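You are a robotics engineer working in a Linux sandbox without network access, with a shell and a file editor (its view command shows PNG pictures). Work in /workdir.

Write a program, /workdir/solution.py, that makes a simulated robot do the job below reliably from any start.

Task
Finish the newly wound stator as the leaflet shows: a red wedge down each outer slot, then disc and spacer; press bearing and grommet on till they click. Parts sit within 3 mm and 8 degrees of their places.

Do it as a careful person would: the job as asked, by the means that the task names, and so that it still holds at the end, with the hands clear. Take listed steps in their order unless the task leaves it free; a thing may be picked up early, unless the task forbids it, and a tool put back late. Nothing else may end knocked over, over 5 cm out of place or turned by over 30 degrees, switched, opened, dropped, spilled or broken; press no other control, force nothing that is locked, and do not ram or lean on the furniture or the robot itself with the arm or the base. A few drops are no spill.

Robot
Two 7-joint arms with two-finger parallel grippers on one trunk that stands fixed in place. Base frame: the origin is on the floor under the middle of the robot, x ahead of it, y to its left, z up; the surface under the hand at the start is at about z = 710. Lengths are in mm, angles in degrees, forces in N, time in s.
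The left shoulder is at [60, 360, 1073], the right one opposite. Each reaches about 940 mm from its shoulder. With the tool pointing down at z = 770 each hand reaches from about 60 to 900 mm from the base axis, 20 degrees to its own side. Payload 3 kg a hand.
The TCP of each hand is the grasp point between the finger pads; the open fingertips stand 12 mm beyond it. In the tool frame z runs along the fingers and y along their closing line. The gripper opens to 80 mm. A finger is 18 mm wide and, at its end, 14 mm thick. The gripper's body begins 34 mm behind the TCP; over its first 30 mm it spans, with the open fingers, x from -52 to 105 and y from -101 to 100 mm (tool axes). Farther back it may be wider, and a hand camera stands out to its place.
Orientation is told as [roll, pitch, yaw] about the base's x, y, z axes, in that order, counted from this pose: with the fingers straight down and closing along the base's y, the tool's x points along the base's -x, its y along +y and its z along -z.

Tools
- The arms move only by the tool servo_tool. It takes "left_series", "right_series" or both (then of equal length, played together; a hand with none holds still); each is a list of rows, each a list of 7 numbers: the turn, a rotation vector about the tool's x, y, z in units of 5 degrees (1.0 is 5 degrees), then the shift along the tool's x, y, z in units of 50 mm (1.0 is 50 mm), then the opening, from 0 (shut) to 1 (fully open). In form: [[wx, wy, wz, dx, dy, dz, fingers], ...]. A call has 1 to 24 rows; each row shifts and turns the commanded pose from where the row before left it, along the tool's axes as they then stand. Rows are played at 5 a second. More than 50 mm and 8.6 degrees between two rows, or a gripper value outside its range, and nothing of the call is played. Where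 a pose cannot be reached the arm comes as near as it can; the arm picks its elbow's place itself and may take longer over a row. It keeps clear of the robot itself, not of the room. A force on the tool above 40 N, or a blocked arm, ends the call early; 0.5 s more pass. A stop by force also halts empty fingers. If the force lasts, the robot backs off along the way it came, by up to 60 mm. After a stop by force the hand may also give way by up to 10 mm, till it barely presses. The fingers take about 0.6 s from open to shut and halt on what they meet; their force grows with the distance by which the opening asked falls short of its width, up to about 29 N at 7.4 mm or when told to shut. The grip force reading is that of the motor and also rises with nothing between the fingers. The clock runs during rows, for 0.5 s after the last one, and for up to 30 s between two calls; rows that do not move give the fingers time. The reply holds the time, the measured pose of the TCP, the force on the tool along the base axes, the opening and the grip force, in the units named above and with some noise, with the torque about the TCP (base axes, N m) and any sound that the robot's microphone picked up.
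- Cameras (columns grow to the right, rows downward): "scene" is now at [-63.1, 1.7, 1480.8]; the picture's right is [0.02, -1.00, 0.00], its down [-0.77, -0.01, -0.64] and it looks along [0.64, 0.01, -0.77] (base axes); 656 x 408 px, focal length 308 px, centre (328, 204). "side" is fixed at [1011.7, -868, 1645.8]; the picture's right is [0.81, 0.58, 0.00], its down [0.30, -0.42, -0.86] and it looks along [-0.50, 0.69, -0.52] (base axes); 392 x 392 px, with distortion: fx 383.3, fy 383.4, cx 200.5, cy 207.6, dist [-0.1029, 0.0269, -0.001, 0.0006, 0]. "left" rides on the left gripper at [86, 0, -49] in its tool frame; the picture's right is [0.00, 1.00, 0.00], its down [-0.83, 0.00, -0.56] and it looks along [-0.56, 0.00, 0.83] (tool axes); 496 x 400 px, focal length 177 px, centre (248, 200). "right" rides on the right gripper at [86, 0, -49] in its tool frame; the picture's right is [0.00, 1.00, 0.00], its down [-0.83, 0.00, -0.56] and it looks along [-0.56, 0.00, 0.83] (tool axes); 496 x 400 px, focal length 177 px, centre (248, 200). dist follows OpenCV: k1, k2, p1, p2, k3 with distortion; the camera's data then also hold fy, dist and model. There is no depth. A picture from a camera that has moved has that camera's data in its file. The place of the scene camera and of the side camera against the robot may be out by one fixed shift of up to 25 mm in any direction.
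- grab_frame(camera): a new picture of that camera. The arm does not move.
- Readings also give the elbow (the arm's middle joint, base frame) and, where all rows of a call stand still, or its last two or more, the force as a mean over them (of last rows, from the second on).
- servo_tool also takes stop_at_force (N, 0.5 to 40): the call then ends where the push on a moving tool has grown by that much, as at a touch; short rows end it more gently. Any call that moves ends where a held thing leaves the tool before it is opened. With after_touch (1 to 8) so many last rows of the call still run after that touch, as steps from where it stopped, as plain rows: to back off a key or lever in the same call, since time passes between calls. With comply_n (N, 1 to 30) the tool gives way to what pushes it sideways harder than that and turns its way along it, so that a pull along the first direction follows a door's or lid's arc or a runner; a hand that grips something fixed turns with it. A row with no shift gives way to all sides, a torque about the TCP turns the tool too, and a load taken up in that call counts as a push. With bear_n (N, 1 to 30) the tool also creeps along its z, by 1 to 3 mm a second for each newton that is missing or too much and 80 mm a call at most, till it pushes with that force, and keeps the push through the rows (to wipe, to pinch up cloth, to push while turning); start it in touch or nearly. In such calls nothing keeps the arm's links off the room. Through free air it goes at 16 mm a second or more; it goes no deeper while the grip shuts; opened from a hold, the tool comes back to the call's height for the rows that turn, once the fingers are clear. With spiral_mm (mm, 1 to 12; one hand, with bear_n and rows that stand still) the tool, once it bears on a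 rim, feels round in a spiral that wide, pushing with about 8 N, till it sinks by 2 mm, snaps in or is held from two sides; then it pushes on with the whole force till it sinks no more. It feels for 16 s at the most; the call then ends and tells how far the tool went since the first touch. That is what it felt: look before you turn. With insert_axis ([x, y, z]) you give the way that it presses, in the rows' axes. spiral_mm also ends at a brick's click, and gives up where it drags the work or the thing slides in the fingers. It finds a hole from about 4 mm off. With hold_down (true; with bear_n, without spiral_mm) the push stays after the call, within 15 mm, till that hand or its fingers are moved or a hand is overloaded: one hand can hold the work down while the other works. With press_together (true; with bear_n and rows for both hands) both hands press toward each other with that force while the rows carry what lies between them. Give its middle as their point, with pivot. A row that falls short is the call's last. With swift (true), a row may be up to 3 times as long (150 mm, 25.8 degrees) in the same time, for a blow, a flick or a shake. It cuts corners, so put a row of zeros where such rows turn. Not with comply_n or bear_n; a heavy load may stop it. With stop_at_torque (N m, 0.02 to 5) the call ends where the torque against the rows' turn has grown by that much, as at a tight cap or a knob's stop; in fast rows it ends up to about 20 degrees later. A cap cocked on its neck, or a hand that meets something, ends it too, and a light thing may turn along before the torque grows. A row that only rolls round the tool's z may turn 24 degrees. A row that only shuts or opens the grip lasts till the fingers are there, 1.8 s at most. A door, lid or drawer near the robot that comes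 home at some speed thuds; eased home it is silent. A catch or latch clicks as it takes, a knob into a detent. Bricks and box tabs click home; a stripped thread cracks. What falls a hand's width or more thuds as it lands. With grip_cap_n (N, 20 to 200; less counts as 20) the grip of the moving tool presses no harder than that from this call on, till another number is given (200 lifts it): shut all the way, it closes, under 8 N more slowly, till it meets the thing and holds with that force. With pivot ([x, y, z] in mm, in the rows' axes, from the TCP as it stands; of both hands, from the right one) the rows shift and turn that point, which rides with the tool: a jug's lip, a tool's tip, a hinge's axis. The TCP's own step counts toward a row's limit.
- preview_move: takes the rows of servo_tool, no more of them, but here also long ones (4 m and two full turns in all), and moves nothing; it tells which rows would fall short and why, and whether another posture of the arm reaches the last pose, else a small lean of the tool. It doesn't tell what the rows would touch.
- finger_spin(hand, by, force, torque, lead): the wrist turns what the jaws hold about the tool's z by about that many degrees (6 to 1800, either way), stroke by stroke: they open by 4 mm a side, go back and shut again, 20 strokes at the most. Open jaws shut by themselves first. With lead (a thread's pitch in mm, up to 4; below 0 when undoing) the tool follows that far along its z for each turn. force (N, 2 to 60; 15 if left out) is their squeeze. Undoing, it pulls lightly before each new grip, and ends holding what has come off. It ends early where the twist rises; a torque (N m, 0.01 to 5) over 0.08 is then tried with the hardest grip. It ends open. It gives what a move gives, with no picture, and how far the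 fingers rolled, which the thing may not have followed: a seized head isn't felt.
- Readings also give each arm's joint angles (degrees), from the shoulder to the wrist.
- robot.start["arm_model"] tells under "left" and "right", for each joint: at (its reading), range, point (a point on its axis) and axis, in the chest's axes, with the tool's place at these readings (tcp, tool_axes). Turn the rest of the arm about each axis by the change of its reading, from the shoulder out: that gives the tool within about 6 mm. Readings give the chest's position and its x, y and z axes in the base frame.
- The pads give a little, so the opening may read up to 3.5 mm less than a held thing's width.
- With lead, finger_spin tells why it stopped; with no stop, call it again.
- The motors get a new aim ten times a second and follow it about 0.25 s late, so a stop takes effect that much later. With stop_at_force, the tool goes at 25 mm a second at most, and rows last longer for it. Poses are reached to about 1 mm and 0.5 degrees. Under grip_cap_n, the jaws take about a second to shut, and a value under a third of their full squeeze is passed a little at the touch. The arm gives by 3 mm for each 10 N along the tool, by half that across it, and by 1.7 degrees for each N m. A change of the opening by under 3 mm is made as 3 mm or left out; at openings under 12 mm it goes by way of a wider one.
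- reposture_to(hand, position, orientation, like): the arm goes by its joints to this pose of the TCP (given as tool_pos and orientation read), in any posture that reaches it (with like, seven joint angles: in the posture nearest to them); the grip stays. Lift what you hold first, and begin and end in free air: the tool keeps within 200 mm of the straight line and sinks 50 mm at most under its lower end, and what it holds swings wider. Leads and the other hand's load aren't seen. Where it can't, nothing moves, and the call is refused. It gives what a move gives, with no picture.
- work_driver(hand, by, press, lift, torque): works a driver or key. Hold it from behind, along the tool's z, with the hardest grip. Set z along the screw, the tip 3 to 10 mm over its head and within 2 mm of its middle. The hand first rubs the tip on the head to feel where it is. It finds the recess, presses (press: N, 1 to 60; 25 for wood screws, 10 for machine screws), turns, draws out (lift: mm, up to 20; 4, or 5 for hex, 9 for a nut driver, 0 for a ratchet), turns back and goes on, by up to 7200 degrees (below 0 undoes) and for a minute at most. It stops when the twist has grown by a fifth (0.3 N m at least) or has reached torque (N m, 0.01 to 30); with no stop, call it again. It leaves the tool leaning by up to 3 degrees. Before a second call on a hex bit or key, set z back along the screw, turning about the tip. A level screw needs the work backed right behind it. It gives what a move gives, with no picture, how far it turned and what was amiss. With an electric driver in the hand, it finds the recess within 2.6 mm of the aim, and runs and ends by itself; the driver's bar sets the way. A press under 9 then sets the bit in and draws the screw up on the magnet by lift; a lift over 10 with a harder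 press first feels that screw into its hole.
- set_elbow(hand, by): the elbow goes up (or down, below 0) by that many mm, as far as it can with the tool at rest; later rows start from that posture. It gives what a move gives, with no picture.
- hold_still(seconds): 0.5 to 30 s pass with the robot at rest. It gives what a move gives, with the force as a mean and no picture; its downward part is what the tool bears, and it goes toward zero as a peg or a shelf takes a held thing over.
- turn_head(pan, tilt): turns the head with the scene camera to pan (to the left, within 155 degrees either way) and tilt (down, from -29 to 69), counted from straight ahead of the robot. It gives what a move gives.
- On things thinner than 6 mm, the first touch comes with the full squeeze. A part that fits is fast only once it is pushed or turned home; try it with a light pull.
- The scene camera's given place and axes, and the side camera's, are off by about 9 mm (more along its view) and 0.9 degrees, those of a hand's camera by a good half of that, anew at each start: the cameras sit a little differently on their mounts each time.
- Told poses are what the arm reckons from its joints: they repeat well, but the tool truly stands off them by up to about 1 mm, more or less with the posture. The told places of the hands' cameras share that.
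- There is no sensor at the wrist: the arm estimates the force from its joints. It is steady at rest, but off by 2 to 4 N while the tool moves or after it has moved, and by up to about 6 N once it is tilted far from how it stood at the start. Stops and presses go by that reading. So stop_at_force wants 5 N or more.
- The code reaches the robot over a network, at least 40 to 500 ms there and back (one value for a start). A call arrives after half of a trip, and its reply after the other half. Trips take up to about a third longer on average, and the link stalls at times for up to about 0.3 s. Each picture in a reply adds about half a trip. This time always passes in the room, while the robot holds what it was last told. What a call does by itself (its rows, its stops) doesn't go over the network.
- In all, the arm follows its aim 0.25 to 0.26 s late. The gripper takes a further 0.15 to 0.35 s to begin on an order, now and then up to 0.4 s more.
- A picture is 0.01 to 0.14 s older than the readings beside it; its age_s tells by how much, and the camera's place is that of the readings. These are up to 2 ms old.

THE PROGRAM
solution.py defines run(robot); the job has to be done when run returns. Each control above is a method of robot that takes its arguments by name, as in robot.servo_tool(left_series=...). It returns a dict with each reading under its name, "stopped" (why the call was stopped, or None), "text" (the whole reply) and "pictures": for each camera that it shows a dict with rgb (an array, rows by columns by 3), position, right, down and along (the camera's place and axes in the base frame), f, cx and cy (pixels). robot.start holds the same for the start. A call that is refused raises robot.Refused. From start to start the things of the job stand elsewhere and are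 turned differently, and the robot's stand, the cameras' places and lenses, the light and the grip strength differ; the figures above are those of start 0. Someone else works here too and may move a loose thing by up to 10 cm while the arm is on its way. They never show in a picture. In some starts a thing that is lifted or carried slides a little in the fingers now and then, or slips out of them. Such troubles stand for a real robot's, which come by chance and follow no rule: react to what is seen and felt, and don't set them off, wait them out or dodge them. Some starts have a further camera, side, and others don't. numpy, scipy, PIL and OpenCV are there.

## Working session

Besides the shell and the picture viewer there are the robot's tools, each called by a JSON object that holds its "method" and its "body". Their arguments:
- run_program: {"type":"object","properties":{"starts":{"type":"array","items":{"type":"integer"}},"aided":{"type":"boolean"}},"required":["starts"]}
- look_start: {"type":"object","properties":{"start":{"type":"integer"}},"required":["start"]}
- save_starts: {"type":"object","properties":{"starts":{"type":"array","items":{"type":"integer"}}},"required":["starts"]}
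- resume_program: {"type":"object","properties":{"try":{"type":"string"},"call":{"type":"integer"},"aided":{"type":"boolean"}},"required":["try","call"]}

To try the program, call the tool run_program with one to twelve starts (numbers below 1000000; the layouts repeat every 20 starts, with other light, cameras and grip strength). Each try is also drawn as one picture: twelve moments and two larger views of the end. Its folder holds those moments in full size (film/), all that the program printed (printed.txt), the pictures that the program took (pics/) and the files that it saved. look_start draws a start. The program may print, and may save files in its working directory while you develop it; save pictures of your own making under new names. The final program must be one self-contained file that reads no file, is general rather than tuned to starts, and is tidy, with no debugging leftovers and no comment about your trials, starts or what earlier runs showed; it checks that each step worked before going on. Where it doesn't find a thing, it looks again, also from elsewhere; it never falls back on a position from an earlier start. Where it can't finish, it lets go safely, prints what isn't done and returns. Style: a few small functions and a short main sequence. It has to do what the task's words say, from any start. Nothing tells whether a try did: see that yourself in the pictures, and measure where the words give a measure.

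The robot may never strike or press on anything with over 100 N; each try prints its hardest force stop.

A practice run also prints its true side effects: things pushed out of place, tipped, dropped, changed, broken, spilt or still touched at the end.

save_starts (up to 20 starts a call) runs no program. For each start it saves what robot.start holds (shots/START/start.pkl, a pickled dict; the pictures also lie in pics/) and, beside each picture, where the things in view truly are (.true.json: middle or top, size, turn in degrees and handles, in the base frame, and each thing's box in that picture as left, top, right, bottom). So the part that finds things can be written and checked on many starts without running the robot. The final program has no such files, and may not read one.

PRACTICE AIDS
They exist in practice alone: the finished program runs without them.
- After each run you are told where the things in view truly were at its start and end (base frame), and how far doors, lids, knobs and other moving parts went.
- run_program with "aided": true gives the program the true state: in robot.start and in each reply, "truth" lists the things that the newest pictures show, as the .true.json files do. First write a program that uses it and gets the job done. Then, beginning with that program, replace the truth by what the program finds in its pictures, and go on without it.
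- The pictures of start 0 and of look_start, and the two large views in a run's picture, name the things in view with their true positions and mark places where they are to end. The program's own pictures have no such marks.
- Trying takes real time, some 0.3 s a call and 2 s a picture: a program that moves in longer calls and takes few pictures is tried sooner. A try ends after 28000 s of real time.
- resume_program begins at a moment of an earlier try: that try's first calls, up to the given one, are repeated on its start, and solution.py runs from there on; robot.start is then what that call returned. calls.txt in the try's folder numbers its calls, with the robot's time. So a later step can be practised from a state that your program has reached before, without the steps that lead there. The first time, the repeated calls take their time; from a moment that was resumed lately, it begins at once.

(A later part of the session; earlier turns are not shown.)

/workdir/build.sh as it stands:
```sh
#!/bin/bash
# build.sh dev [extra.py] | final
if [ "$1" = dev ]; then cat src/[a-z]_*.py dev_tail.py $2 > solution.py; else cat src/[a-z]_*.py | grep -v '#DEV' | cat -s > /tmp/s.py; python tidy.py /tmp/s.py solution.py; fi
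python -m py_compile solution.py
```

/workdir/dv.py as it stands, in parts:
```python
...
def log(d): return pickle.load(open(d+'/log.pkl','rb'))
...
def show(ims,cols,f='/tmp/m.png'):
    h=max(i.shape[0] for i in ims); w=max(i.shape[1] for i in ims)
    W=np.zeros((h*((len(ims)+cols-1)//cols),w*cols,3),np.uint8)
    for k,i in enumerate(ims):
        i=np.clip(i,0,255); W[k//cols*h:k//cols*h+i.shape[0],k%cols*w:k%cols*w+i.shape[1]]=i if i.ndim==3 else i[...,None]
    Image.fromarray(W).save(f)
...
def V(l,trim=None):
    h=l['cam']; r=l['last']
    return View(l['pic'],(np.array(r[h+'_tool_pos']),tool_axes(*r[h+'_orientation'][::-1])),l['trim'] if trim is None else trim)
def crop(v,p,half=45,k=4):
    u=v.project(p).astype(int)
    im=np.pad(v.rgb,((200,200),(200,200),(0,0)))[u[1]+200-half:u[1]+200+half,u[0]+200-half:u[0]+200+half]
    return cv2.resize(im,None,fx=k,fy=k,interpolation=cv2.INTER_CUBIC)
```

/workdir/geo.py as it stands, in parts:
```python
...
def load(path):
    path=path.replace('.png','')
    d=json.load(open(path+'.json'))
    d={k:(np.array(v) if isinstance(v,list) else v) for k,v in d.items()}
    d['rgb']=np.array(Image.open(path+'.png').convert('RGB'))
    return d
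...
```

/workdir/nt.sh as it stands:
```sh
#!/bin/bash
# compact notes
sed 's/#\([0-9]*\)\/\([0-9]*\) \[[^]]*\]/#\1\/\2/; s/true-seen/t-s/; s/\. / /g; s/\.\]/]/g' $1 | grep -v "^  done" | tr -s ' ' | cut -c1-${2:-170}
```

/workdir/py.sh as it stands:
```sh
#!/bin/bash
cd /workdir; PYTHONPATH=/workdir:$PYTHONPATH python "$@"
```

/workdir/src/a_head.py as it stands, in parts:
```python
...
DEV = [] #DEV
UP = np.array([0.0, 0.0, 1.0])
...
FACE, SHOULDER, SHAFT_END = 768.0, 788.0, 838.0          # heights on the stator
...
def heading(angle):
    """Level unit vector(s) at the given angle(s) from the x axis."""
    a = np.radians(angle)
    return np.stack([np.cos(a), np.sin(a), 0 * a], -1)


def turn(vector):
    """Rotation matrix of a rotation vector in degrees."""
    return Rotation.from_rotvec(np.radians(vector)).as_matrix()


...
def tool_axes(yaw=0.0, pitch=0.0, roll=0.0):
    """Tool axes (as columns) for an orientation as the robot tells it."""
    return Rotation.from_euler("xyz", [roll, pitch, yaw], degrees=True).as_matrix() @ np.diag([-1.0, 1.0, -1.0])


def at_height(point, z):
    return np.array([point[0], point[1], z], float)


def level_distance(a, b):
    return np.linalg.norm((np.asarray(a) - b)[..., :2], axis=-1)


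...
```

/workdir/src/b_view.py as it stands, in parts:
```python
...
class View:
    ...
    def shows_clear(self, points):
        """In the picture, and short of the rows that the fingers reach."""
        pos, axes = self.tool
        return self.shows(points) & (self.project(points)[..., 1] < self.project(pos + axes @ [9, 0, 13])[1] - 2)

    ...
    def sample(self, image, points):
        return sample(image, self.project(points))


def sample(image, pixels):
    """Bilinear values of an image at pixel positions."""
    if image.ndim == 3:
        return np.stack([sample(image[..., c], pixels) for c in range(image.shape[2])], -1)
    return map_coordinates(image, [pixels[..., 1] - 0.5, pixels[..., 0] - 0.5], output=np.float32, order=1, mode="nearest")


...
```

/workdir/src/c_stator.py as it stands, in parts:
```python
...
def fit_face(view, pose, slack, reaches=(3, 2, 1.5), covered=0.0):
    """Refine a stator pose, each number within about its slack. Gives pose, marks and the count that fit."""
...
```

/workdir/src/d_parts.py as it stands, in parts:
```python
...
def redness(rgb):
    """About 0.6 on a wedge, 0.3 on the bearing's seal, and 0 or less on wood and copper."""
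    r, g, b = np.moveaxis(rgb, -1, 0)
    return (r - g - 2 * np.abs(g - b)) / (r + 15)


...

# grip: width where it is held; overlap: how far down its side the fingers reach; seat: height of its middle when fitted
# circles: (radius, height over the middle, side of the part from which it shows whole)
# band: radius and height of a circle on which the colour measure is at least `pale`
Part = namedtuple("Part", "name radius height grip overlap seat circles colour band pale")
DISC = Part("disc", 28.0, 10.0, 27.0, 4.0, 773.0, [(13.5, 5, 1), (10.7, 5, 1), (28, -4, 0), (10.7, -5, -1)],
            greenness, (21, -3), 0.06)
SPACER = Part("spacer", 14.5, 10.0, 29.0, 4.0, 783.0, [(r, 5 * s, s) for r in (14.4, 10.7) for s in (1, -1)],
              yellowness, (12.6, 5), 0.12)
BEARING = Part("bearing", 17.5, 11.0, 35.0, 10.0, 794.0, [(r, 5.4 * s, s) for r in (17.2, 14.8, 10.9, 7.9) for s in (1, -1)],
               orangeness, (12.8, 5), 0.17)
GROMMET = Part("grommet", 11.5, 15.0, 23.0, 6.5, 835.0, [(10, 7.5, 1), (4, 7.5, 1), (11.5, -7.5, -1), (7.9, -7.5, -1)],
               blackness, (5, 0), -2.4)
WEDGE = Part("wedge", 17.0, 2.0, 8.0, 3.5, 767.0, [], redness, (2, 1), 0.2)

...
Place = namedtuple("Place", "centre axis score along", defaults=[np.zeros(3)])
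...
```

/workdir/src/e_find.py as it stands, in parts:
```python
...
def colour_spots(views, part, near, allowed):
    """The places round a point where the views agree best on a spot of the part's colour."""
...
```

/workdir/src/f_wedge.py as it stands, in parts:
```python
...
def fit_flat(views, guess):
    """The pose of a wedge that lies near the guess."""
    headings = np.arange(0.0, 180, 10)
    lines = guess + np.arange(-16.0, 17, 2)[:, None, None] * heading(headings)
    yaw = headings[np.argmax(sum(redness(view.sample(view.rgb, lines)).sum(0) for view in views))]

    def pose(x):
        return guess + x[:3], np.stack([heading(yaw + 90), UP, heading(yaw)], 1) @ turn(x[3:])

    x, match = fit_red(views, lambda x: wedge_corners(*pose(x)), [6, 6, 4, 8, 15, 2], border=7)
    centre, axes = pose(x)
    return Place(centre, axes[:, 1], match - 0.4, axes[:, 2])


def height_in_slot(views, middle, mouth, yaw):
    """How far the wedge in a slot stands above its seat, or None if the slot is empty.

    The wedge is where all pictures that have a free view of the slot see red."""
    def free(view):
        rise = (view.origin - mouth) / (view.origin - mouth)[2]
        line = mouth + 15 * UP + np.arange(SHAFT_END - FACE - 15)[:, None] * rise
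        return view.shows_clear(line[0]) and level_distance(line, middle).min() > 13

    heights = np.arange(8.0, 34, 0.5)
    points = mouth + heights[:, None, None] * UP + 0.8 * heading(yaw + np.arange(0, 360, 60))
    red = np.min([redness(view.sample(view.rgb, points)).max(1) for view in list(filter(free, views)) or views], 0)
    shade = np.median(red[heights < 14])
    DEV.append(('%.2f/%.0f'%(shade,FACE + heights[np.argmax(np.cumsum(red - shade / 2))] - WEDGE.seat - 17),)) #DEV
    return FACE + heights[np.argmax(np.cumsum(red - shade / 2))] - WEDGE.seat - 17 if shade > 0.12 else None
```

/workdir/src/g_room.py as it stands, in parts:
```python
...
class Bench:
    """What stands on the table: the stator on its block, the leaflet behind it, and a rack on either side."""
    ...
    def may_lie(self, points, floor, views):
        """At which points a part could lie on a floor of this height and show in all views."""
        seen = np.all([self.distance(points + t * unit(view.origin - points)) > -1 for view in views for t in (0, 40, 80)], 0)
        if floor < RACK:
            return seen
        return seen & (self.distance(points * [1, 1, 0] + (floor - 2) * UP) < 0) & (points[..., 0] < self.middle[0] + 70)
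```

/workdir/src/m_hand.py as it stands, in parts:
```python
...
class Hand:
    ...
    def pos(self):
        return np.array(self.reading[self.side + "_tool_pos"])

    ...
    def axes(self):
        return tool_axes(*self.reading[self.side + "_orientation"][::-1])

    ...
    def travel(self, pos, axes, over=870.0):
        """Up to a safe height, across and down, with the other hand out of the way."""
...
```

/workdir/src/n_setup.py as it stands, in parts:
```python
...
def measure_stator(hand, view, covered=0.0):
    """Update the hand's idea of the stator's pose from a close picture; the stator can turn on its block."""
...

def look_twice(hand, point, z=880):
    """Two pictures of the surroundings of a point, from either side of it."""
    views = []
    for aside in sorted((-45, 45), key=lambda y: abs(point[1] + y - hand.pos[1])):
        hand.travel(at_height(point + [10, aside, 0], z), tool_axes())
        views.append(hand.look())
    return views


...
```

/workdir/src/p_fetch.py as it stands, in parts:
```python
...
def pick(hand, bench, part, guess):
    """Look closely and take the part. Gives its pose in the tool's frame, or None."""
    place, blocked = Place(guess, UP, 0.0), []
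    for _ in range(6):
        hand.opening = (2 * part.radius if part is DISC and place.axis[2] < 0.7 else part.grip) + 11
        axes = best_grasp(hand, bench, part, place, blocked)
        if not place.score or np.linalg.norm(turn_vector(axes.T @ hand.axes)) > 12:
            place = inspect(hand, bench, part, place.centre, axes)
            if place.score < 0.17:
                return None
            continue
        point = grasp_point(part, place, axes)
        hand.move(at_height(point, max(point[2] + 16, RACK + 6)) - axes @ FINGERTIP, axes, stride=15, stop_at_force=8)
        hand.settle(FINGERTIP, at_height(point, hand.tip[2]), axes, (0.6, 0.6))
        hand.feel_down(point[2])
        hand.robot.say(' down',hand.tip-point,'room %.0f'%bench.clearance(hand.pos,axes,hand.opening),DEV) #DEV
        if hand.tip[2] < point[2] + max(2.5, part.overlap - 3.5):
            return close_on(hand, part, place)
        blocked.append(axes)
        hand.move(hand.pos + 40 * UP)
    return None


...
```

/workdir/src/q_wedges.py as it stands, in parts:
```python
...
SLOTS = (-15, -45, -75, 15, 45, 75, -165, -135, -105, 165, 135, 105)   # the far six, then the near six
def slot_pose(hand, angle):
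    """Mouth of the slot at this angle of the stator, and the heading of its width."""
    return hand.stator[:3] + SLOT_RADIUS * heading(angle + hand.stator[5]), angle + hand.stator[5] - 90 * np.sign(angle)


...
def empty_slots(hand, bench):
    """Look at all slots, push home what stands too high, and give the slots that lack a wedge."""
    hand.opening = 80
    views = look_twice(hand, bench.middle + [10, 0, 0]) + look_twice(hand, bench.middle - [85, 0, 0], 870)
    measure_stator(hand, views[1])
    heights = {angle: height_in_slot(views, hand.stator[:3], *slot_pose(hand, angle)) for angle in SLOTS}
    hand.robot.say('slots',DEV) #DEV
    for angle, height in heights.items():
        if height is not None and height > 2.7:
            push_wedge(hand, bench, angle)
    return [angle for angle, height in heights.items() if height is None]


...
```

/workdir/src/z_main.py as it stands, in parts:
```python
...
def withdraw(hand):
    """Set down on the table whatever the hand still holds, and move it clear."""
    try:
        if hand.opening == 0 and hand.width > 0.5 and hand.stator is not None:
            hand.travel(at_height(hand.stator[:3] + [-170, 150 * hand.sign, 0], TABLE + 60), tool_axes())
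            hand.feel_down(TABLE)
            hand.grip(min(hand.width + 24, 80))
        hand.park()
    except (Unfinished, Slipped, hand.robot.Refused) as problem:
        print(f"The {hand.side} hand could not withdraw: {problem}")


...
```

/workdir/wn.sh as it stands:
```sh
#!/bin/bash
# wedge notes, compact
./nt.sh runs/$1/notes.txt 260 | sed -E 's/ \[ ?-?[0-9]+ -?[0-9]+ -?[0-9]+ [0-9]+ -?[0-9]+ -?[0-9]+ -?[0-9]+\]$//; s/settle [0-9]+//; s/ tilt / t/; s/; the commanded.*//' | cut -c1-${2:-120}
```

View /tmp/m.png

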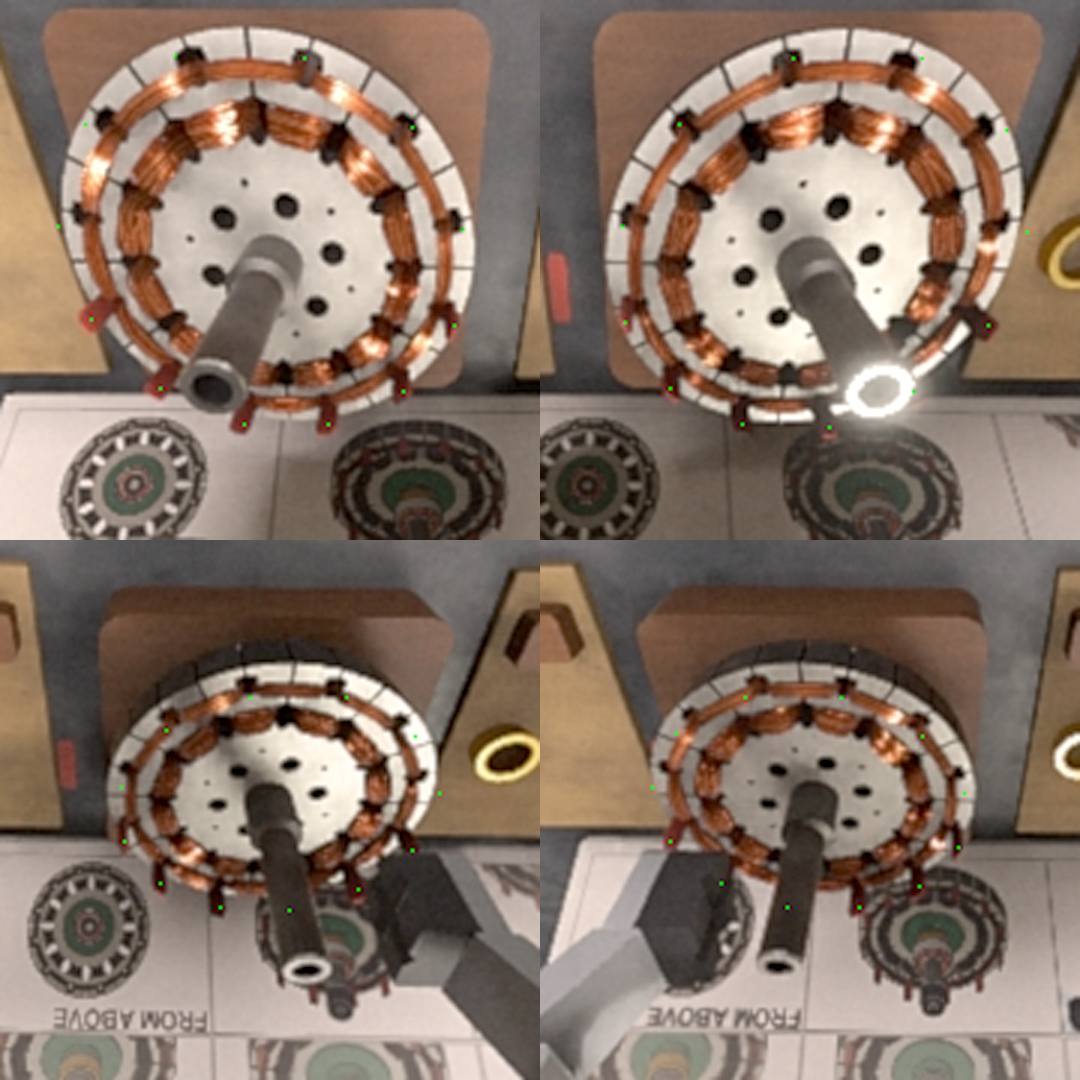

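```bash
cd /workdir; ./wn.sh 025_start27 150 | grep -E "^slots|SLIP|pushed|heard|TRAVEL|wedge|down|grip|slot -?105" | head -24; cat > /tmp/a.py <<'E'
from dv import *
import re
def shades(views,middle,mouth,yaw):
    def free(view):
        line = mouth + 11 * UP + np.arange(SHAFT_END - FACE - 11)[:, None] * (view.origin - mouth-11*UP) / (view.origin - mouth-11*UP)[2]
        return view.shows_clear(line[0]) and level_distance(line, middle).min() > 13
    heights = np.arange(8.0, 14, 0.5)
    points = mouth + heights[:, None, None] * UP + 0.8 * heading(yaw + np.arange(0, 360, 60))
    return [np.median(redness(v.sample(v.rgb, points)).max(1)) if free(v) else np.nan for v in views]
R=[]
for d in glob.glob('runs/02[45]_*'):
    L=log(d)
    for k in range(20,len(L)-3):
        if all(L[j]['cam']=='left' and L[j]['last']['left_grip_width']>76 for j in range(k,k+4)) and abs(L[k]['last']['left_tool_pos'][2]-880)<2 and abs(L[k+1]['last']['left_tool_pos'][2]-880)<2 and abs(L[k+2]['last']['left_tool_pos'][2]-870)<2:
            vs=[V(L[j]) for j in range(k,k+4)]; st=fit_face(vs[1],L[k]['stator'],[3,3,.4,.05,.05,3])[0]
            W=[t['centre'] for j in range(k,k+4) for t in L[j]['truth'] if 'red wedge' in t['name']]
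            for a in SLOTS:
                m=st[:3]+62*heading(a+st[5]); f=any(level_distance(w,m)<3 and w[2]>764 for w in W)
                R.append((a,f,*shades(vs,st[:3],m,a+st[5]-90*np.sign(a))))
R=np.array(R,float); S=-np.sort(-np.nan_to_num(R[:,2:],nan=-1),1)
for a in SLOTS:
    o='%5d'%a
    for f in (1,0):
        m=(R[:,0]==a)&(R[:,1]==f)
        if m.any(): o+=' | %s n%2d top %.2f..%.2f second %.2f..%.2f'%('full ' if f else 'empty',m.sum(),S[m,0].min(),S[m,0].max(),S[m,1].min(),S[m,1].max())
    print(o)
E
./py.sh /tmp/a.py
```

```text
#73 ['heard: thud', 'stopped in row 9 (left hand): the held thing left the tool
SLIPPED
slots face 183 0.31/-0 -0.12/-8 -0.21/-8 -0.06/10 -0.01/4 -0.24/-8 -0.09/-7 -0.02/-8 -0.21/-8 -0.04/-8 -0.13/-8 -0.23/-8
slots face 185 0.50/-0 0.46/0 0.40/0 0.25/2 0.54/0 0.45/0 -0.06/-6 -0.03/4 -0.19/-8 -0.05/-8 -0.13/-8 -0.24/-8
 survey wedge 0.58[ 12 -118 719] 0.44[-41 -30 766] 0.29[ 22 -47 768] 0.11[ 56 -20 771]
 inspect wedge #229/63 t-s [ 0.4 -0.1 -0.5] t90 score 0.58 [3.1 1.1 9.5] [0.0, 0.0, 54.8]
 inspect wedge #235/66 t-s [ 0.5 -0.2 -0.2] t90 score 0.58 [2.5 0.8 9.7] [0.1, -0.3, 100.3]
 down [ 0.9 -0.6 1.2] room 1 rack 0.34 [-0.3 -6.9 -6.5] rack 0.48 [-0 4.2 -0.8] rack 0.5 [-0.6 7.1 0.1] rack 0.46 [-0.5 3.6 -0 ] rack 0.17 [-0 -1.6 -1
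 grip 6.6 [-14.2 0 10.7]
 inspect wedge #249/69 t-s [ 1.2 0.3 -1.2] t90 score 0.56 [-0.4 1.7 9.8] [0.1, -0.2, 0.1]
 down [0.3 0.6 1 ] room 44 
 grip 6.6 [-13.7 -0 10.1]
 inspect wedge #264/72 t-s [ 0.7 -0.1 -1.7] t90 score 0.56 [-0.4 1.7 9.8] [0.1, -0.1, -0.1]
 down [0.2 0.1 0.4] room 42 
 grip 6.6 [-13.8 -0 9.3]
 inspect wedge #279/75 t-s [ 0.9 0.3 -1.3] t90 score 0.56 [-0.4 1.6 9.9] [0.1, 0.0, 0.0]
 down [-0.3 0.5 0.8] room 42 
 grip 6.6 [-14.2 -0 9.7]
 inspect wedge #295/78 t-s [ -2.5 -12.8 -5 ] t0 score -0.10 [-2.2 2.4 9.5] [-0.1, 0.1, 0.1]
 inspect wedge #301/81 t-s [ -2.1 -11.5 -0.7] t0 score -0.08 [-0.9 4.1 9.1] [0.0, 0.0, -0.4]
 survey wedge 0.40[-50 295 726] 0.32[-50 292 729] 0.26[-50 259 726] 0.23[-50 223 728]
 inspect wedge #313/86 t-s [ 0.3 -1.1 -11.1] t4 score 0.49 [ -0.3 -10 0.9] [0.2, 0.0, 75.0]
 inspect wedge #320/89 t-s [-2 2.1 -3.8] t4 score -0.05 [ 1.6 -2 9.7] [0.0, 0.1, -89.9]
 inspect wedge #326/92 t-s [ 0.3 -0.8 1.2] t4 score 0.41 [-0.3 10 -0.2] [-0.2, -0.1, -39.8]
  -15 | full  n24 top 0.24..0.53 second -1.00..0.47
  -45 | full  n22 top 0.40..0.53 second -1.00..0.45 | empty n 2 top -0.12..-0.06 second -1.00..-1.00
  -75 | full  n22 top 0.41..0.51 second 0.37..0.47 | empty n 2 top -0.08..-0.06 second -0.21..-0.19
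   15 | full  n22 top 0.42..0.55 second -1.00..0.44 | empty n 2 top 0.02..0.04 second -0.06..-0.05
   45 | full  n19 top 0.39..0.54 second -1.00..-1.00 | empty n 5 top -0.05..0.37 second -1.00..-1.00
   75 | full  n22 top 0.42..0.56 second 0.33..0.53 | empty n 2 top -0.10..-0.02 second -0.16..-0.03
 -165 | full  n 8 top 0.46..0.68 second 0.45..0.50 | empty n16 top 0.02..0.27 second -0.01..0.24
 -135 | full  n 8 top 0.47..0.72 second 0.45..0.50 | empty n16 top 0.09..0.29 second 0.05..0.12
 -105 | full  n 8 top 0.45..0.60 second 0.39..0.51 | empty n16 top -0.06..0.22 second -0.11..-0.00
  165 | full  n 8 top 0.47..0.68 second 0.46..0.51 | empty n16 top 0.09..0.36 second 0.04..0.16
  135 | full  n 8 top 0.45..0.70 second 0.44..0.52 | empty n16 top 0.03..0.21 second 0.02..0.18
  105 | full  n 8 top 0.50..0.63 second 0.29..0.52 | empty n16 top -0.10..0.08 second -0.15..0.01
```

```bash
cd /workdir; ./wn.sh 025_start27 130 | awk '/survey wedge/{f=1} f' | grep -v slid | sed -n '4,70p' | grep -vE "^ down|^ grip 6.6" | awk '/survey disc/{exit} {print}'; cat > /tmp/a.py <<'E'
from dv import *
L=log('runs/025_start27')
ims=[]
for i in (66,69,78):
  t=min((t for t in L[i]['truth'] if 'red wedge' in t['name']),key=lambda t:t['centre'][2]); print(t)
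  for k in range(i-2,i+1):
    v=V(L[k]); ims.append(crop(v,np.array(t['centre']),50,3)*1.0)
show([255*(i/255)**0.7 for i in ims],3)
E
./py.sh /tmp/a.py
```

```text
 laid [356.3 -99.5 710.4]
 inspect wedge #249/69 t-s [ 1.2 0.3 -1.2] t90 score 0.56 [-0.4 1.7 9.8] [0.1, -0.2, 0.1]
 laid [356.7 -98.9 710.6]
 inspect wedge #264/72 t-s [ 0.7 -0.1 -1.7] t90 score 0.56 [-0.4 1.7 9.8] [0.1, -0.1, -0.1]
 laid [357.2 -99.2 710.8]
 inspect wedge #279/75 t-s [ 0.9 0.3 -1.3] t90 score 0.56 [-0.4 1.6 9.9] [0.1, 0.0, 0.0]
 laid [356.1 -98.9 710.8]
 inspect wedge #295/78 t-s [ -2.5 -12.8 -5 ] t0 score -0.10 [-2.2 2.4 9.5] [-0.1, 0.1, 0.1]
 inspect wedge #301/81 t-s [ -2.1 -11.5 -0.7] t0 score -0.08 [-0.9 4.1 9.1] [0.0, 0.0, -0.4]
 survey wedge 0.40[-50 295 726] 0.32[-50 292 729] 0.26[-50 259 726] 0.23[-50 223 728]
 inspect wedge #313/86 t-s [ 0.3 -1.1 -11.1] t4 score 0.49 [ -0.3 -10 0.9] [0.2, 0.0, 75.0]
 inspect wedge #320/89 t-s [-2 2.1 -3.8] t4 score -0.05 [ 1.6 -2 9.7] [0.0, 0.1, -89.9]
 inspect wedge #326/92 t-s [ 0.3 -0.8 1.2] t4 score 0.41 [-0.3 10 -0.2] [-0.2, -0.1, -39.8]
 inspect wedge #332/95 t-s [ 0.7 -1.2 -9.4] t4 score 0.27 [-0.4 10 -0.4] [0.0, -0.2, -89.7]
 grip 0.0 [-0.5 0 23.5]
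 inspect wedge #343/98 t-s [ 0.7 14.9 -5.9] t4 score -0.24 [-1.1 2.8 9.5] [0.2, 0.3, -90.0]
 survey wedge 0.05[ -1 -280 728] 0.04[ 5 -281 726] 0.03[ 7 -298 729] -0.25[-20 -73 719]
 survey wedge 0.47[-54 218 747] 0.39[-59 252 749] 0.38[-54 283 748] -0.19[ 24 446 711]
 inspect wedge #361/105 t-s [-10.3 3.5 5.2] t0 score -0.11 [ 2 -2 9.6] [0.0, 0.0, 0.2]
 inspect wedge #367/108 t-s [ 0.8 -1.4 -6.2] t3 score -0.08 [ 2.8 -0.4 9.6] [0.0, -0.1, 0.2]
 inspect wedge #373/111 t-s [-7.7 -7.8 3.3] t4 score 0.05 [1.2 1.1 9.9] [0.1, 0.0, 0.2]
 survey wedge 0.53[-145 -149 713] 0.42[ 53 12 778] 0.40[-57 -12 775] 0.39[-40 -40 774]
 inspect wedge #385/116 t-s [ 0.5 0 -1 ] t90 score 0.55 [-0.4 0.1 10 ] [-0.1, -0.1, -0.1]
 grip 6.7 [-14.2 -0 10.2]
 slot -105 0 5 depth 8.4 [ 0.7 0.5 -8.4] [514.3 49.9 767.8 0.3] face 97 
take #412/119 t-s [-0.2 -1.1 0.9] t0 1.6 rack 0.96 [-0.9 -0.2 -0.8] 
 slot 165 0 5 depth 8.3 [ 0.9 0.5 -8.3] [515.5 50.6 768.1 0.3] 
take #428/122 t-s [-0.1 -1 0.1] t3 1.6 rack 0.96 [-0.1 -4.2 -0.7] 
 slot 135 0 5 depth 7.9 [ 0 0.3 -7.9] [515.4 50.6 768.2 0.4] 
take #444/125 t-s [ 0.6 -0 0 ] t0 1.5 rack 0.97 [-0 -1.5 -1.2] 
 slot 105 0 5 depth 8.2 [-0.2 0.5 -8.2] [515.4 50.7 768 0.4] 
slots face 179 0.50/0 0.48/0 0.46/-0 0.28/2 0.54/2 0.45/0 0.45/2 0.39/1 0.34/0 0.44/1 0.14/-1 0.35/-1
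{'name': 'long red wedge', 'centre': [528.0, -68.0, 719.0], 'size': [2.0, 8.0, 34.0], 'yaw': -122.0, 'tilt': 90, 'foot_top_z': [718.0, 720.0]}
{'name': 'long red wedge', 'centre': [370.0, -99.0, 711.0], 'size': [2.0, 8.0, 34.0], 'yaw': 0.0, 'tilt': 90, 'foot_top_z': [710.0, 712.0]}
{'name': 'long red wedge', 'centre': [371.0, -99.0, 711.0], 'size': [2.0, 8.0, 34.0], 'yaw': -180.0, 'tilt': 90, 'foot_top_z': [710.0, 712.0]}
```

View /tmp/m.png

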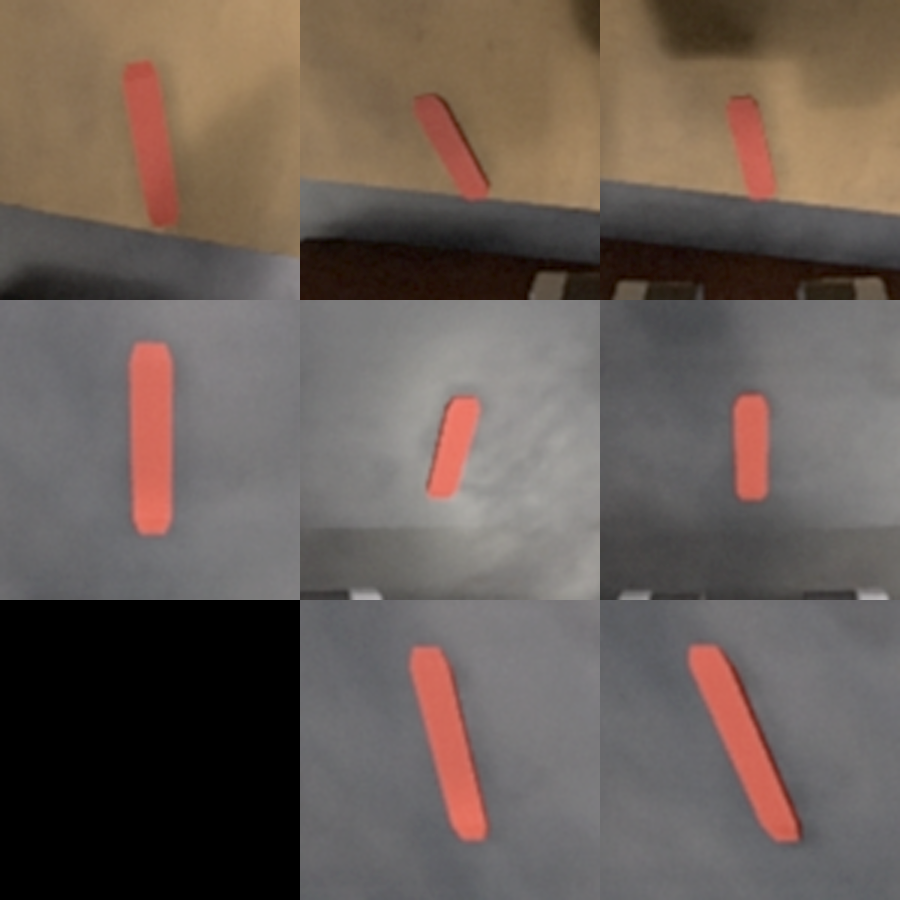

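```bash
cd /workdir; python - <<'E'
p='src/f_wedge.py'; s=open(p).read()
a=s.index('def height_in_slot')
s=s[:a]+'''def height_in_slot(views, middle, mouth, yaw):
    """How far the wedge in a slot stands above its seat, or None if the slot is empty.

    Glare or the shaft can hide a wedge and copper can look red, so three pictures have to agree."""
    heights = np.arange(8.0, 34, 0.5)
    points = mouth + heights[:, None, None] * UP + 0.8 * heading(yaw + np.arange(0, 360, 60))
    red = np.array([redness(view.sample(view.rgb, points)).max(1) for view in views])
    shades = np.median(red[:, heights < 14], 1)
    DEV.append(('%.2f'%np.sort(shades)[-3],)) #DEV
    if np.sum(shades > 0.22) < 3:
        return None
    top = heights[np.argmax(np.cumsum(red[shades > 0.22].min(0) - 0.17))]
    DEV.append(('/%.0f,'%(FACE + top - WEDGE.seat - 17),)) #DEV
    return FACE + top - WEDGE.seat - 17
'''
s=s.replace("def height_in_slot(views, middle, mouth, yaw)","def height_in_slot(views, mouth, yaw)")
s=s.replace("np.stack([heading(yaw + 90), UP, heading(yaw)], 1) @ turn(x[3:])","np.stack([heading(yaw + 90), UP, heading(yaw)], 1) @ turn([x[3], x[4], 0])")
s=s.replace("[6, 6, 4, 8, 15, 2], border=7)","[6, 6, 4, 3, 15], border=7)")
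s=s.replace("return Place(centre, axes[:, 1], match - 0.4, axes[:, 2])","return Place(centre, axes[:, 1], (match - 0.68) * (axes[2, 1] > 0.7), axes[:, 2])")
open(p,'w').write(s)
p='src/q_wedges.py'; s=open(p).read()
s=s.replace('''    views = look_twice(hand, bench.middle + [10, 0, 0]) + look_twice(hand, bench.middle - [85, 0, 0], 870)
    measure_stator(hand, views[1])
    heights = {angle: height_in_slot(views, hand.stator[:3], *slot_pose(hand, angle)) for angle in SLOTS}
''','''    views = [view for ahead, aside in ((75, 25), (10, 45), (-70, 45))
             for view in look_twice(hand, bench.middle + [ahead, 0, 0], aside=aside)]
    measure_stator(hand, views[1])
    heights = {angle: height_in_slot(views, *slot_pose(hand, angle)) for angle in SLOTS}
''')
open(p,'w').write(s)
p='src/n_setup.py'; s=open(p).read()
s=s.replace('''def look_twice(hand, point, z=880):''','''def look_twice(hand, point, z=880, aside=45):''')
s=s.replace('''    for aside in sorted((-45, 45), key=lambda y: abs(point[1] + y - hand.pos[1])):
        hand.travel(at_height(point + [10, aside, 0], z), tool_axes())''','''    for y in sorted((-aside, aside), key=lambda y: abs(point[1] + y - hand.pos[1])):
        hand.travel(at_height(point + [10, y, 0], z), tool_axes())''')
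open(p,'w').write(s)
p='src/z_main.py'; s=open(p).read()
s=s.replace("[-170, 150 * hand.sign, 0]","[-140, 180 * hand.sign, 0]")
open(p,'w').write(s)
E
cat > /tmp/a.py <<'E'
from dv import *
L=log('runs/025_start27')
for i in (63,66,69,72,75,116,86,92,95,108):
    T=[t for t in L[i]['truth'] if 'red wedge' in t['name']]; v=[V(L[k]) for k in range(i-2,i+1)]
    g=v[2].tool[0]+55*v[2].tool[1][:,2]; t=min(T,key=lambda t:np.linalg.norm(t['centre']-g))
    p=fit_flat(v,np.array(t['centre'])+[2,-2,1]); print(i,t['tilt'],p.centre-t['centre'],p.axis,'%.2f'%p.score)
L=log('runs/025_start32'); print([t['centre'] for t in L[48]['truth'] if 'wedge' in t['name'] and t['tilt']>60])
E
./py.sh /tmp/a.py; ./build.sh dev
```

```text
63 90 [-0.45  0.14  0.47] [-0.    0.01  1.  ] 0.29
66 90 [-0.5   0.22  0.2 ] [-0.  0.  1.] 0.29
69 90 [-1.16 -0.3   1.22] [-0.04  0.    1.  ] 0.27
72 90 [-0.68  0.08  1.67] [-0.04  0.    1.  ] 0.27
75 90 [-0.86 -0.29  1.31] [-0.04  0.    1.  ] 0.27
116 90 [-0.48 -0.    0.95] [-0.04  0.    1.  ] 0.27
86 4 [-0.32  0.78  0.07] [ 0.32 -0.94  0.11] 0.00
92 4 [ 9.2  -5.91 -5.39] [ 0.16 -0.1   0.98] -0.38
95 4 [ 2.41 -3.37  4.13] [ 0.05 -0.08  1.  ] -0.35
108 3 [-9.98  2.37  2.83] [-0.33  0.32  0.89] -0.15
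[]
```

```bash
cd /workdir; python - <<'E'
p='src/d_parts.py'; s=open(p).read()
s=s.replace('''# grip: width where it is held; overlap: how far down its side the fingers reach; seat: height of its middle when fitted
''','''# grip: width where it is held; overlap: how far down its side the fingers reach; leeway: how much less will do
# seat: height of its middle when fitted
''')
s=s.replace("grip overlap seat","grip overlap leeway seat")
s=s.replace("27.0, 4.0, 773.0","27.0, 4.0, 2.5, 773.0").replace("29.0, 4.0, 783.0","29.0, 4.0, 2.5, 783.0").replace("35.0, 10.0, 794.0","35.0, 10.0, 6.5, 794.0").replace("23.0, 6.5, 835.0","23.0, 6.5, 3.0, 835.0").replace("8.0, 3.5, 767.0","8.0, 4.5, 4.5, 767.0")
open(p,'w').write(s)
p='src/p_fetch.py'; s=open(p).read()
s=s.replace("max(2.5, part.overlap - 3.5)","part.leeway")
open(p,'w').write(s)
E
cat > /tmp/a.py <<'E'
from dv import *
L=log('runs/025_start32')
vs=[V(L[k]) for k in range(45,49)]; mid=L[45]['stator'][:3]
b=Bench(mid)
for sp in colour_spots(vs[2:],WEDGE,mid+[0,-100,0],lambda p,f:b.may_lie(p,f,vs[2:3]))[:4]:
    p=fit_flat([vs[1],vs[2]],sp); print(sp-b.middle,p.centre-b.middle,p.along,'%.2f'%p.score)
C=pickle.load(open('runs/025_start32/calls.pkl','rb'))
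for n,k,kw,r in C:
    if n in(70,71,72,73): print(n,r['time_s'],np.array(r['left_tool_pos'])-b.middle,r['left_orientation'])
C=pickle.load(open('runs/025_start27/calls.pkl','rb'))
for n,k,kw,r in C:
    if n in(70,71,72,73): print(n,r['time_s'],np.array(r['left_tool_pos'])-[515,50,0],r['left_orientation'])
E
./py.sh /tmp/a.py; ./build.sh dev
```

```text
[ -48.  -257.5  727. ] [ -51.81 -250.91  740.01] [-0.15  0.96  0.22] 0.13
[ -40.5 -274.   715. ] [ -51.79 -250.98  739.92] [-0.15  0.96  0.22] 0.12
[  -9. -178.  727.] [  -7.19 -177.21  728.51] [-0.02  0.96  0.29] -0.15
[  13.5 -178.   727. ] [  13.01 -181.03  726.21] [-0.03  0.98  0.21] -0.21
70 95.0 [ -59.76 -152.27  748.9 ] [-0.2, -29.9, 0.3]
71 96.8 [ -59.76 -152.27  748.9 ] [-0.2, -29.9, 0.3]
72 98.0 [ -59.86 -153.07  767.  ] [0.3, -30.5, 0.0]
73 100.1 [ 17.94 -68.77 869.2 ] [-0.1, -29.7, 36.4]
70 97.1 [ -57.9 -151.9  748.1] [0.3, -30.2, -0.5]
71 98.9 [ -58.  -152.1  748.1] [0.2, -30.2, -0.4]
72 100.2 [ -58.1 -152.   765.9] [0.3, -30.1, 0.0]
73 102.4 [ 28.5 -59.9 869.7] [-0.3, -29.6, 40.2]
```

{"method": "run_program", "body": {"starts": [32,21,34,38,24,25], "aided": true}}

```text
start 32: the program ran to its end; ended at 671 s after 460 calls; force stops 0; side effects: none; picture: runs/026_start32/film.png
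truly, at the start (base frame, mm): long red wedge middle [563.0, 230.0, 735.0], turned -90.0 degrees; long red wedge middle [563.0, -170.0, 735.0], turned -90.0 degrees; long red wedge middle [563.0, 198.0, 735.0], turned -90.0 degrees; long red wedge middle [563.0, -202.0, 735.0], turned -90.0 degrees; long red wedge middle [563.0, 166.0, 735.0], turned -90.0 degrees; long red wedge middle [563.0, -234.0, 735.0], turned -90.0 degrees; long red wedge middle [563.0, 134.0, 735.0], turned -90.0 degrees; long red wedge middle [563.0, -266.0, 735.0], turned -90.0 degrees; long red wedge middle [563.0, 102.0, 735.0], turned -90.0 degrees; long red wedge middle [563.0, -298.0, 735.0], turned -90.0 degrees; long red wedge middle [563.0, 70.0, 735.0], turned -90.0 degrees; long red wedge middle [563.0, -330.0, 735.0], turned -90.0 degrees; green insulating disc middle [647.0, 195.0, 731.0], turned -90.0 degrees; brass spacer middle [627.0, 75.0, 723.0], turned 78.0 degrees; orange sealed bearing middle [618.0, -228.0, 723.0], turned 16.0 degrees; black grommet middle [527.0, -233.0, 722.0], turned 157.0 degrees
truly, at the end (base frame, mm): long red wedge middle [597.0, 9.0, 767.0], turned -73.0 degrees; long red wedge middle [675.0, -65.0, 767.0], turned -13.0 degrees; long red wedge middle [570.0, -8.0, 767.0], turned -45.0 degrees; long red wedge middle [660.0, -93.0, 767.0], turned -44.0 degrees; long red wedge middle [554.0, -36.0, 767.0], turned -13.0 degrees; long red wedge middle [632.0, -110.0, 767.0], turned -73.0 degrees; long red wedge middle [629.0, 10.0, 767.0], turned -103.0 degrees; long red wedge middle [555.0, -68.0, 767.0], turned -165.0 degrees; long red wedge middle [657.0, -6.0, 767.0], turned -133.0 degrees; long red wedge middle [572.0, -95.0, 767.0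], turned -133.0 degrees; long red wedge middle [674.0, -33.0, 767.0], turned -164.0 degrees; long red wedge middle [600.0, -111.0, 767.0], turned -104.0 degrees; green insulating disc middle [614.0, -50.0, 773.0], turned -89.0 degrees; brass spacer middle [615.0, -51.0, 783.0], turned 133.0 degrees; orange sealed bearing middle [615.0, -50.0, 794.0], turned 19.0 degrees; black grommet middle [615.0, -50.0, 835.0], turned 151.0 degrees
The stator is finished.

start 21: the program ran to its end; ended at 722 s after 501 calls; force stops 0; side effects: none; picture: runs/026_start21/film.png
truly, at the start (base frame, mm): long red wedge middle [456.0, -18.0, 735.0], turned -92.0 degrees; long red wedge middle [455.0, -50.0, 735.0], turned -92.0 degrees; long red wedge middle [463.0, 284.0, 735.0], turned -90.0 degrees; long red wedge middle [463.0, 252.0, 735.0], turned -90.0 degrees; long red wedge middle [463.0, 220.0, 735.0], turned -90.0 degrees; green insulating disc middle [547.0, 345.0, 731.0], turned -90.0 degrees; brass spacer middle [541.0, 226.0, 723.0], turned -179.0 degrees; orange sealed bearing middle [511.0, -209.0, 721.0], turned 121.0 degrees; black grommet middle [597.0, -90.0, 721.0], turned -69.0 degrees; wedge and disc board middle [515.0, 300.0, 720.0], turned -90.0 degrees; wedge and bearing board middle [505.0, -100.0, 720.0], turned -92.0 degrees; copper wire middle [630.0, 583.0, 718.0]; newly wound stator middle [515.0, 100.0, 781.0], turned -90.0 degrees; stator leaflet middle [706.0, 152.0, 844.0], turned -90.0 degrees; wedging block middle [515.0, 100.0, 730.0], turned -90.0 degrees
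truly, at the end (base frame, mm): long red wedge middle [499.0, 160.0, 767.0], turned -75.0 degrees; long red wedge middle [574.0, 84.0, 767.0], turned -15.0 degrees; long red wedge middle [471.0, 144.0, 767.0], turned -45.0 degrees; long red wedge middle [558.0, 56.0, 767.0], turned -43.0 degrees; long red wedge middle [455.0, 116.0, 767.0], turned -15.0 degrees; long red wedge middle [531.0, 40.0, 767.0], turned -75.0 degrees; long red wedge middle [531.0, 160.0, 767.0], turned -105.0 degrees; long red wedge middle [455.0, 85.0, 767.0], turned -165.0 degrees; long red wedge middle [558.0, 144.0, 767.0], turned -135.0 degrees; long red wedge middle [471.0, 57.0, 767.0], turned -135.0 degrees; long red wedge middle [574.0, 116.0, 767.0], turned -165.0 degrees; long red wedge middle [498.0, 41.0, 767.0], turned -105.0 degrees; green insulating disc middle [515.0, 101.0, 773.0], turned -100.0 degrees; brass spacer middle [515.0, 101.0, 783.0], turned 148.0 degrees; orange sealed bearing middle [515.0, 100.0, 794.0], turned 29.0 degrees; black grommet middle [515.0, 100.0, 835.0], turned -69.0 degrees
truly, parts that move: red side cutters handle turns from 0 (shut) to 38 (open) degrees: -0 at the start, -0 to -0 on the way, -0 at the end
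The stator is finished.

start 34: the program ran to its end; ended at 788 s after 489 calls; force stops 0; side effects: none; picture: runs/026_start34/film.png
truly, at the start (base frame, mm): long red wedge middle [513.0, 330.0, 735.0], turned -90.0 degrees; long red wedge middle [509.0, -62.0, 735.0], turned -89.0 degrees; long red wedge middle [513.0, 298.0, 735.0], turned -90.0 degrees; long red wedge middle [509.0, -94.0, 735.0], turned -89.0 degrees; long red wedge middle [513.0, 266.0, 735.0], turned -90.0 degrees; long red wedge middle [510.0, -126.0, 735.0], turned -89.0 degrees; long red wedge middle [513.0, 234.0, 735.0], turned -90.0 degrees; long red wedge middle [513.0, 202.0, 735.0], turned -90.0 degrees; long red wedge middle [513.0, 170.0, 735.0], turned -90.0 degrees; long red wedge middle [511.0, -222.0, 735.0], turned -89.0 degrees; green insulating disc middle [597.0, 295.0, 731.0], turned -90.0 degrees; brass spacer middle [598.0, 170.0, 723.0], turned -78.0 degrees; orange sealed bearing middle [568.0, -131.0, 723.0], turned -8.0 degrees; black grommet middle [475.0, -177.0, 722.0], turned -158.0 degrees; newly wound stator middle [565.0, 50.0, 781.0], turned -90.0 degrees; wedge and bearing board middle [562.0, -142.0, 720.0], turned -89.0 degrees
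truly, at the end (base frame, mm): long red wedge middle [548.0, 109.0, 767.0], turned -75.0 degrees; long red wedge middle [625.0, 35.0, 767.0], turned -13.0 degrees; long red wedge middle [520.0, 93.0, 767.0], turned -44.0 degrees; long red wedge middle [610.0, 7.0, 767.0], turned -44.0 degrees; long red wedge middle [505.0, 65.0, 767.0], turned -14.0 degrees; long red wedge middle [582.0, -9.0, 767.0], turned -74.0 degrees; long red wedge middle [580.0, 110.0, 767.0], turned -105.0 degrees; long red wedge middle [506.0, 33.0, 767.0], turned -164.0 degrees; long red wedge middle [608.0, 94.0, 767.0], turned -134.0 degrees; long red wedge middle [522.0, 6.0, 767.0], turned -134.0 degrees; long red wedge middle [624.0, 67.0, 767.0], turned -164.0 degrees; long red wedge middle [550.0, -10.0, 767.0], turned -104.0 degrees; green insulating disc middle [565.0, 50.0, 773.0], turned -90.0 degrees; brass spacer middle [565.0, 50.0, 783.0], turned -103.0 degrees; orange sealed bearing middle [565.0, 50.0, 794.0], turned -9.0 degrees; black grommet middle [565.0, 50.0, 835.0], turned -162.0 degrees
truly, parts that move: red side cutters handle turns from 0 (shut) to 38 (open) degrees: -0 at the start, -0 to -0 on the way, -0 at the end
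The stator is finished.

start 38: the program ran to its end; ended at 688 s after 464 calls; force stops 0; side effects: none; picture: runs/026_start38/film.png
truly, at the start (base frame, mm): long red wedge middle [463.0, 330.0, 735.0], turned -90.0 degrees; long red wedge middle [463.0, -70.0, 735.0], turned -90.0 degrees; long red wedge middle [463.0, 298.0, 735.0], turned -90.0 degrees; long red wedge middle [463.0, 266.0, 735.0], turned -90.0 degrees; long red wedge middle [463.0, 234.0, 735.0], turned -90.0 degrees; long red wedge middle [463.0, 202.0, 735.0], turned -90.0 degrees; long red wedge middle [463.0, 170.0, 735.0], turned -90.0 degrees; green insulating disc middle [547.0, 295.0, 731.0], turned -90.0 degrees; brass spacer middle [563.0, 160.0, 723.0], turned 140.0 degrees; orange sealed bearing middle [594.0, -167.0, 723.0], turned -83.0 degrees; black grommet middle [424.0, -65.0, 721.0], turned -163.0 degrees; wedge and disc board middle [515.0, 250.0, 720.0], turned -90.0 degrees; newly wound stator middle [515.0, 50.0, 781.0], turned -90.0 degrees; wedging block middle [515.0, 50.0, 730.0], turned -90.0 degrees; wedge and bearing board middle [515.0, -150.0, 720.0], turned -90.0 degrees; copper wire middle [630.0, 533.0, 718.0]
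truly, at the end (base frame, mm): long red wedge middle [499.0, 109.0, 767.0], turned -76.0 degrees; long red wedge middle [574.0, 33.0, 767.0], turned -15.0 degrees; long red wedge middle [471.0, 93.0, 767.0], turned -46.0 degrees; long red wedge middle [558.0, 6.0, 767.0], turned -45.0 degrees; long red wedge middle [455.0, 66.0, 767.0], turned -17.0 degrees; long red wedge middle [530.0, -10.0, 767.0], turned -75.0 degrees; long red wedge middle [531.0, 109.0, 767.0], turned -105.0 degrees; long red wedge middle [455.0, 34.0, 767.0], turned -165.0 degrees; long red wedge middle [558.0, 93.0, 767.0], turned -135.0 degrees; long red wedge middle [471.0, 7.0, 767.0], turned -136.0 degrees; long red wedge middle [574.0, 65.0, 767.0], turned -166.0 degrees; long red wedge middle [498.0, -10.0, 767.0], turned -105.0 degrees; green insulating disc middle [515.0, 50.0, 773.0], turned -91.0 degrees; brass spacer middle [515.0, 50.0, 783.0], turned 120.0 degrees; orange sealed bearing middle [515.0, 50.0, 794.0], turned -82.0 degrees; black grommet middle [515.0, 50.0, 835.0], turned -167.0 degrees
The stator is finished.

start 24: the program ran to its end; ended at 692 s after 423 calls; force stops 0; side effects: none; picture: runs/026_start24/film.png
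truly, at the start (base frame, mm): long red wedge middle [463.0, 280.0, 735.0], turned -90.0 degrees; long red wedge middle [456.0, -137.0, 735.0], turned -90.0 degrees; long red wedge middle [463.0, 248.0, 735.0], turned -90.0 degrees; long red wedge middle [457.0, -169.0, 735.0], turned -90.0 degrees; long red wedge middle [463.0, 216.0, 735.0], turned -90.0 degrees; long red wedge middle [457.0, -200.0, 735.0], turned -90.0 degrees; long red wedge middle [463.0, 184.0, 735.0], turned -90.0 degrees; long red wedge middle [457.0, -233.0, 735.0], turned -90.0 degrees; long red wedge middle [463.0, 152.0, 735.0], turned -90.0 degrees; long red wedge middle [463.0, 120.0, 735.0], turned -90.0 degrees; green insulating disc middle [547.0, 245.0, 731.0], turned -90.0 degrees; brass spacer middle [500.0, 106.0, 723.0], turned 25.0 degrees; orange sealed bearing middle [524.0, -199.0, 723.0], turned 122.0 degrees; black grommet middle [546.0, -121.0, 725.0], turned 148.0 degrees; wedge and disc board middle [515.0, 200.0, 720.0], turned -90.0 degrees; newly wound stator middle [515.0, 0.0, 781.0], turned -90.0 degrees
truly, at the end (base frame, mm): long red wedge middle [499.0, 60.0, 767.0], turned -76.0 degrees; long red wedge middle [574.0, -16.0, 767.0], turned -16.0 degrees; long red wedge middle [471.0, 44.0, 767.0], turned -49.0 degrees; long red wedge middle [558.0, -44.0, 767.0], turned -45.0 degrees; long red wedge middle [455.0, 16.0, 767.0], turned -16.0 degrees; long red wedge middle [530.0, -60.0, 767.0], turned -78.0 degrees; long red wedge middle [531.0, 59.0, 767.0], turned -105.0 degrees; long red wedge middle [455.0, -15.0, 767.0], turned -165.0 degrees; long red wedge middle [559.0, 44.0, 767.0], turned -136.0 degrees; long red wedge middle [471.0, -43.0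, 767.0], turned -135.0 degrees; long red wedge middle [575.0, 16.0, 767.0], turned -163.0 degrees; long red wedge middle [499.0, -59.0, 767.0], turned -106.0 degrees; green insulating disc middle [515.0, 0.0, 773.0], turned -90.0 degrees; brass spacer middle [515.0, 0.0, 783.0], turned 75.0 degrees; orange sealed bearing middle [515.0, 0.0, 794.0], turned 122.0 degrees; black grommet middle [515.0, 0.0, 835.0], turned 172.0 degrees
truly, parts that move: red side cutters handle turns from 0 (shut) to 38 (open) degrees: -0 at the start, -0 to -0 on the way, -0 at the end
The stator is finished.

start 25: the program ran to its end; ended at 653 s after 437 calls; force stops 0; side effects: none; picture: runs/026_start25/film.png
truly, at the start (base frame, mm): long red wedge middle [455.0, 381.0, 735.0], turned -87.0 degrees; long red wedge middle [463.0, -20.0, 735.0], turned -90.0 degrees; long red wedge middle [456.0, 349.0, 735.0], turned -87.0 degrees; long red wedge middle [463.0, -52.0, 735.0], turned -90.0 degrees; long red wedge middle [458.0, 317.0, 735.0], turned -87.0 degrees; long red wedge middle [459.0, 285.0, 735.0], turned -87.0 degrees; long red wedge middle [461.0, 253.0, 735.0], turned -87.0 degrees; long red wedge middle [462.0, 221.0, 735.0], turned -87.0 degrees; green insulating disc middle [540.0, 349.0, 731.0], turned -87.0 degrees; brass spacer middle [570.0, 234.0, 723.0], turned -77.0 degrees; orange sealed bearing middle [558.0, -11.0, 723.0], turned -140.0 degrees; black grommet middle [518.0, -99.0, 725.0], turned -127.0 degrees; wedge and disc board middle [510.0, 303.0, 720.0], turned -87.0 degrees; newly wound stator middle [515.0, 100.0, 781.0], turned -90.0 degrees; wedge and bearing board middle [515.0, -100.0, 720.0], turned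 -90.0 degrees; wedging block middle [515.0, 100.0, 730.0], turned -90.0 degrees
truly, at the end (base frame, mm): long red wedge middle [500.0, 160.0, 767.0], turned -75.0 degrees; long red wedge middle [575.0, 84.0, 767.0], turned -14.0 degrees; long red wedge middle [472.0, 143.0, 767.0], turned -46.0 degrees; long red wedge middle [559.0, 57.0, 767.0], turned -46.0 degrees; long red wedge middle [456.0, 116.0, 767.0], turned -16.0 degrees; long red wedge middle [532.0, 40.0, 767.0], turned -75.0 degrees; long red wedge middle [531.0, 160.0, 767.0], turned -105.0 degrees; long red wedge middle [456.0, 84.0, 767.0], turned -165.0 degrees; long red wedge middle [559.0, 144.0, 767.0], turned -135.0 degrees; long red wedge middle [472.0, 56.0, 767.0], turned -137.0 degrees; long red wedge middle [575.0, 116.0, 767.0], turned -165.0 degrees; long red wedge middle [500.0, 40.0, 767.0], turned -105.0 degrees; green insulating disc middle [515.0, 100.0, 773.0], turned -87.0 degrees; brass spacer middle [515.0, 100.0, 783.0], turned -96.0 degrees; orange sealed bearing middle [515.0, 100.0, 794.0], turned -119.0 degrees; black grommet middle [515.0, 100.0, 835.0], turned -126.0 degrees
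truly, parts that move: red side cutters handle turns from 0 (shut) to 38 (open) degrees: -0 at the start, -0 to -0 on the way, -0 at the end
The stator is finished.
```

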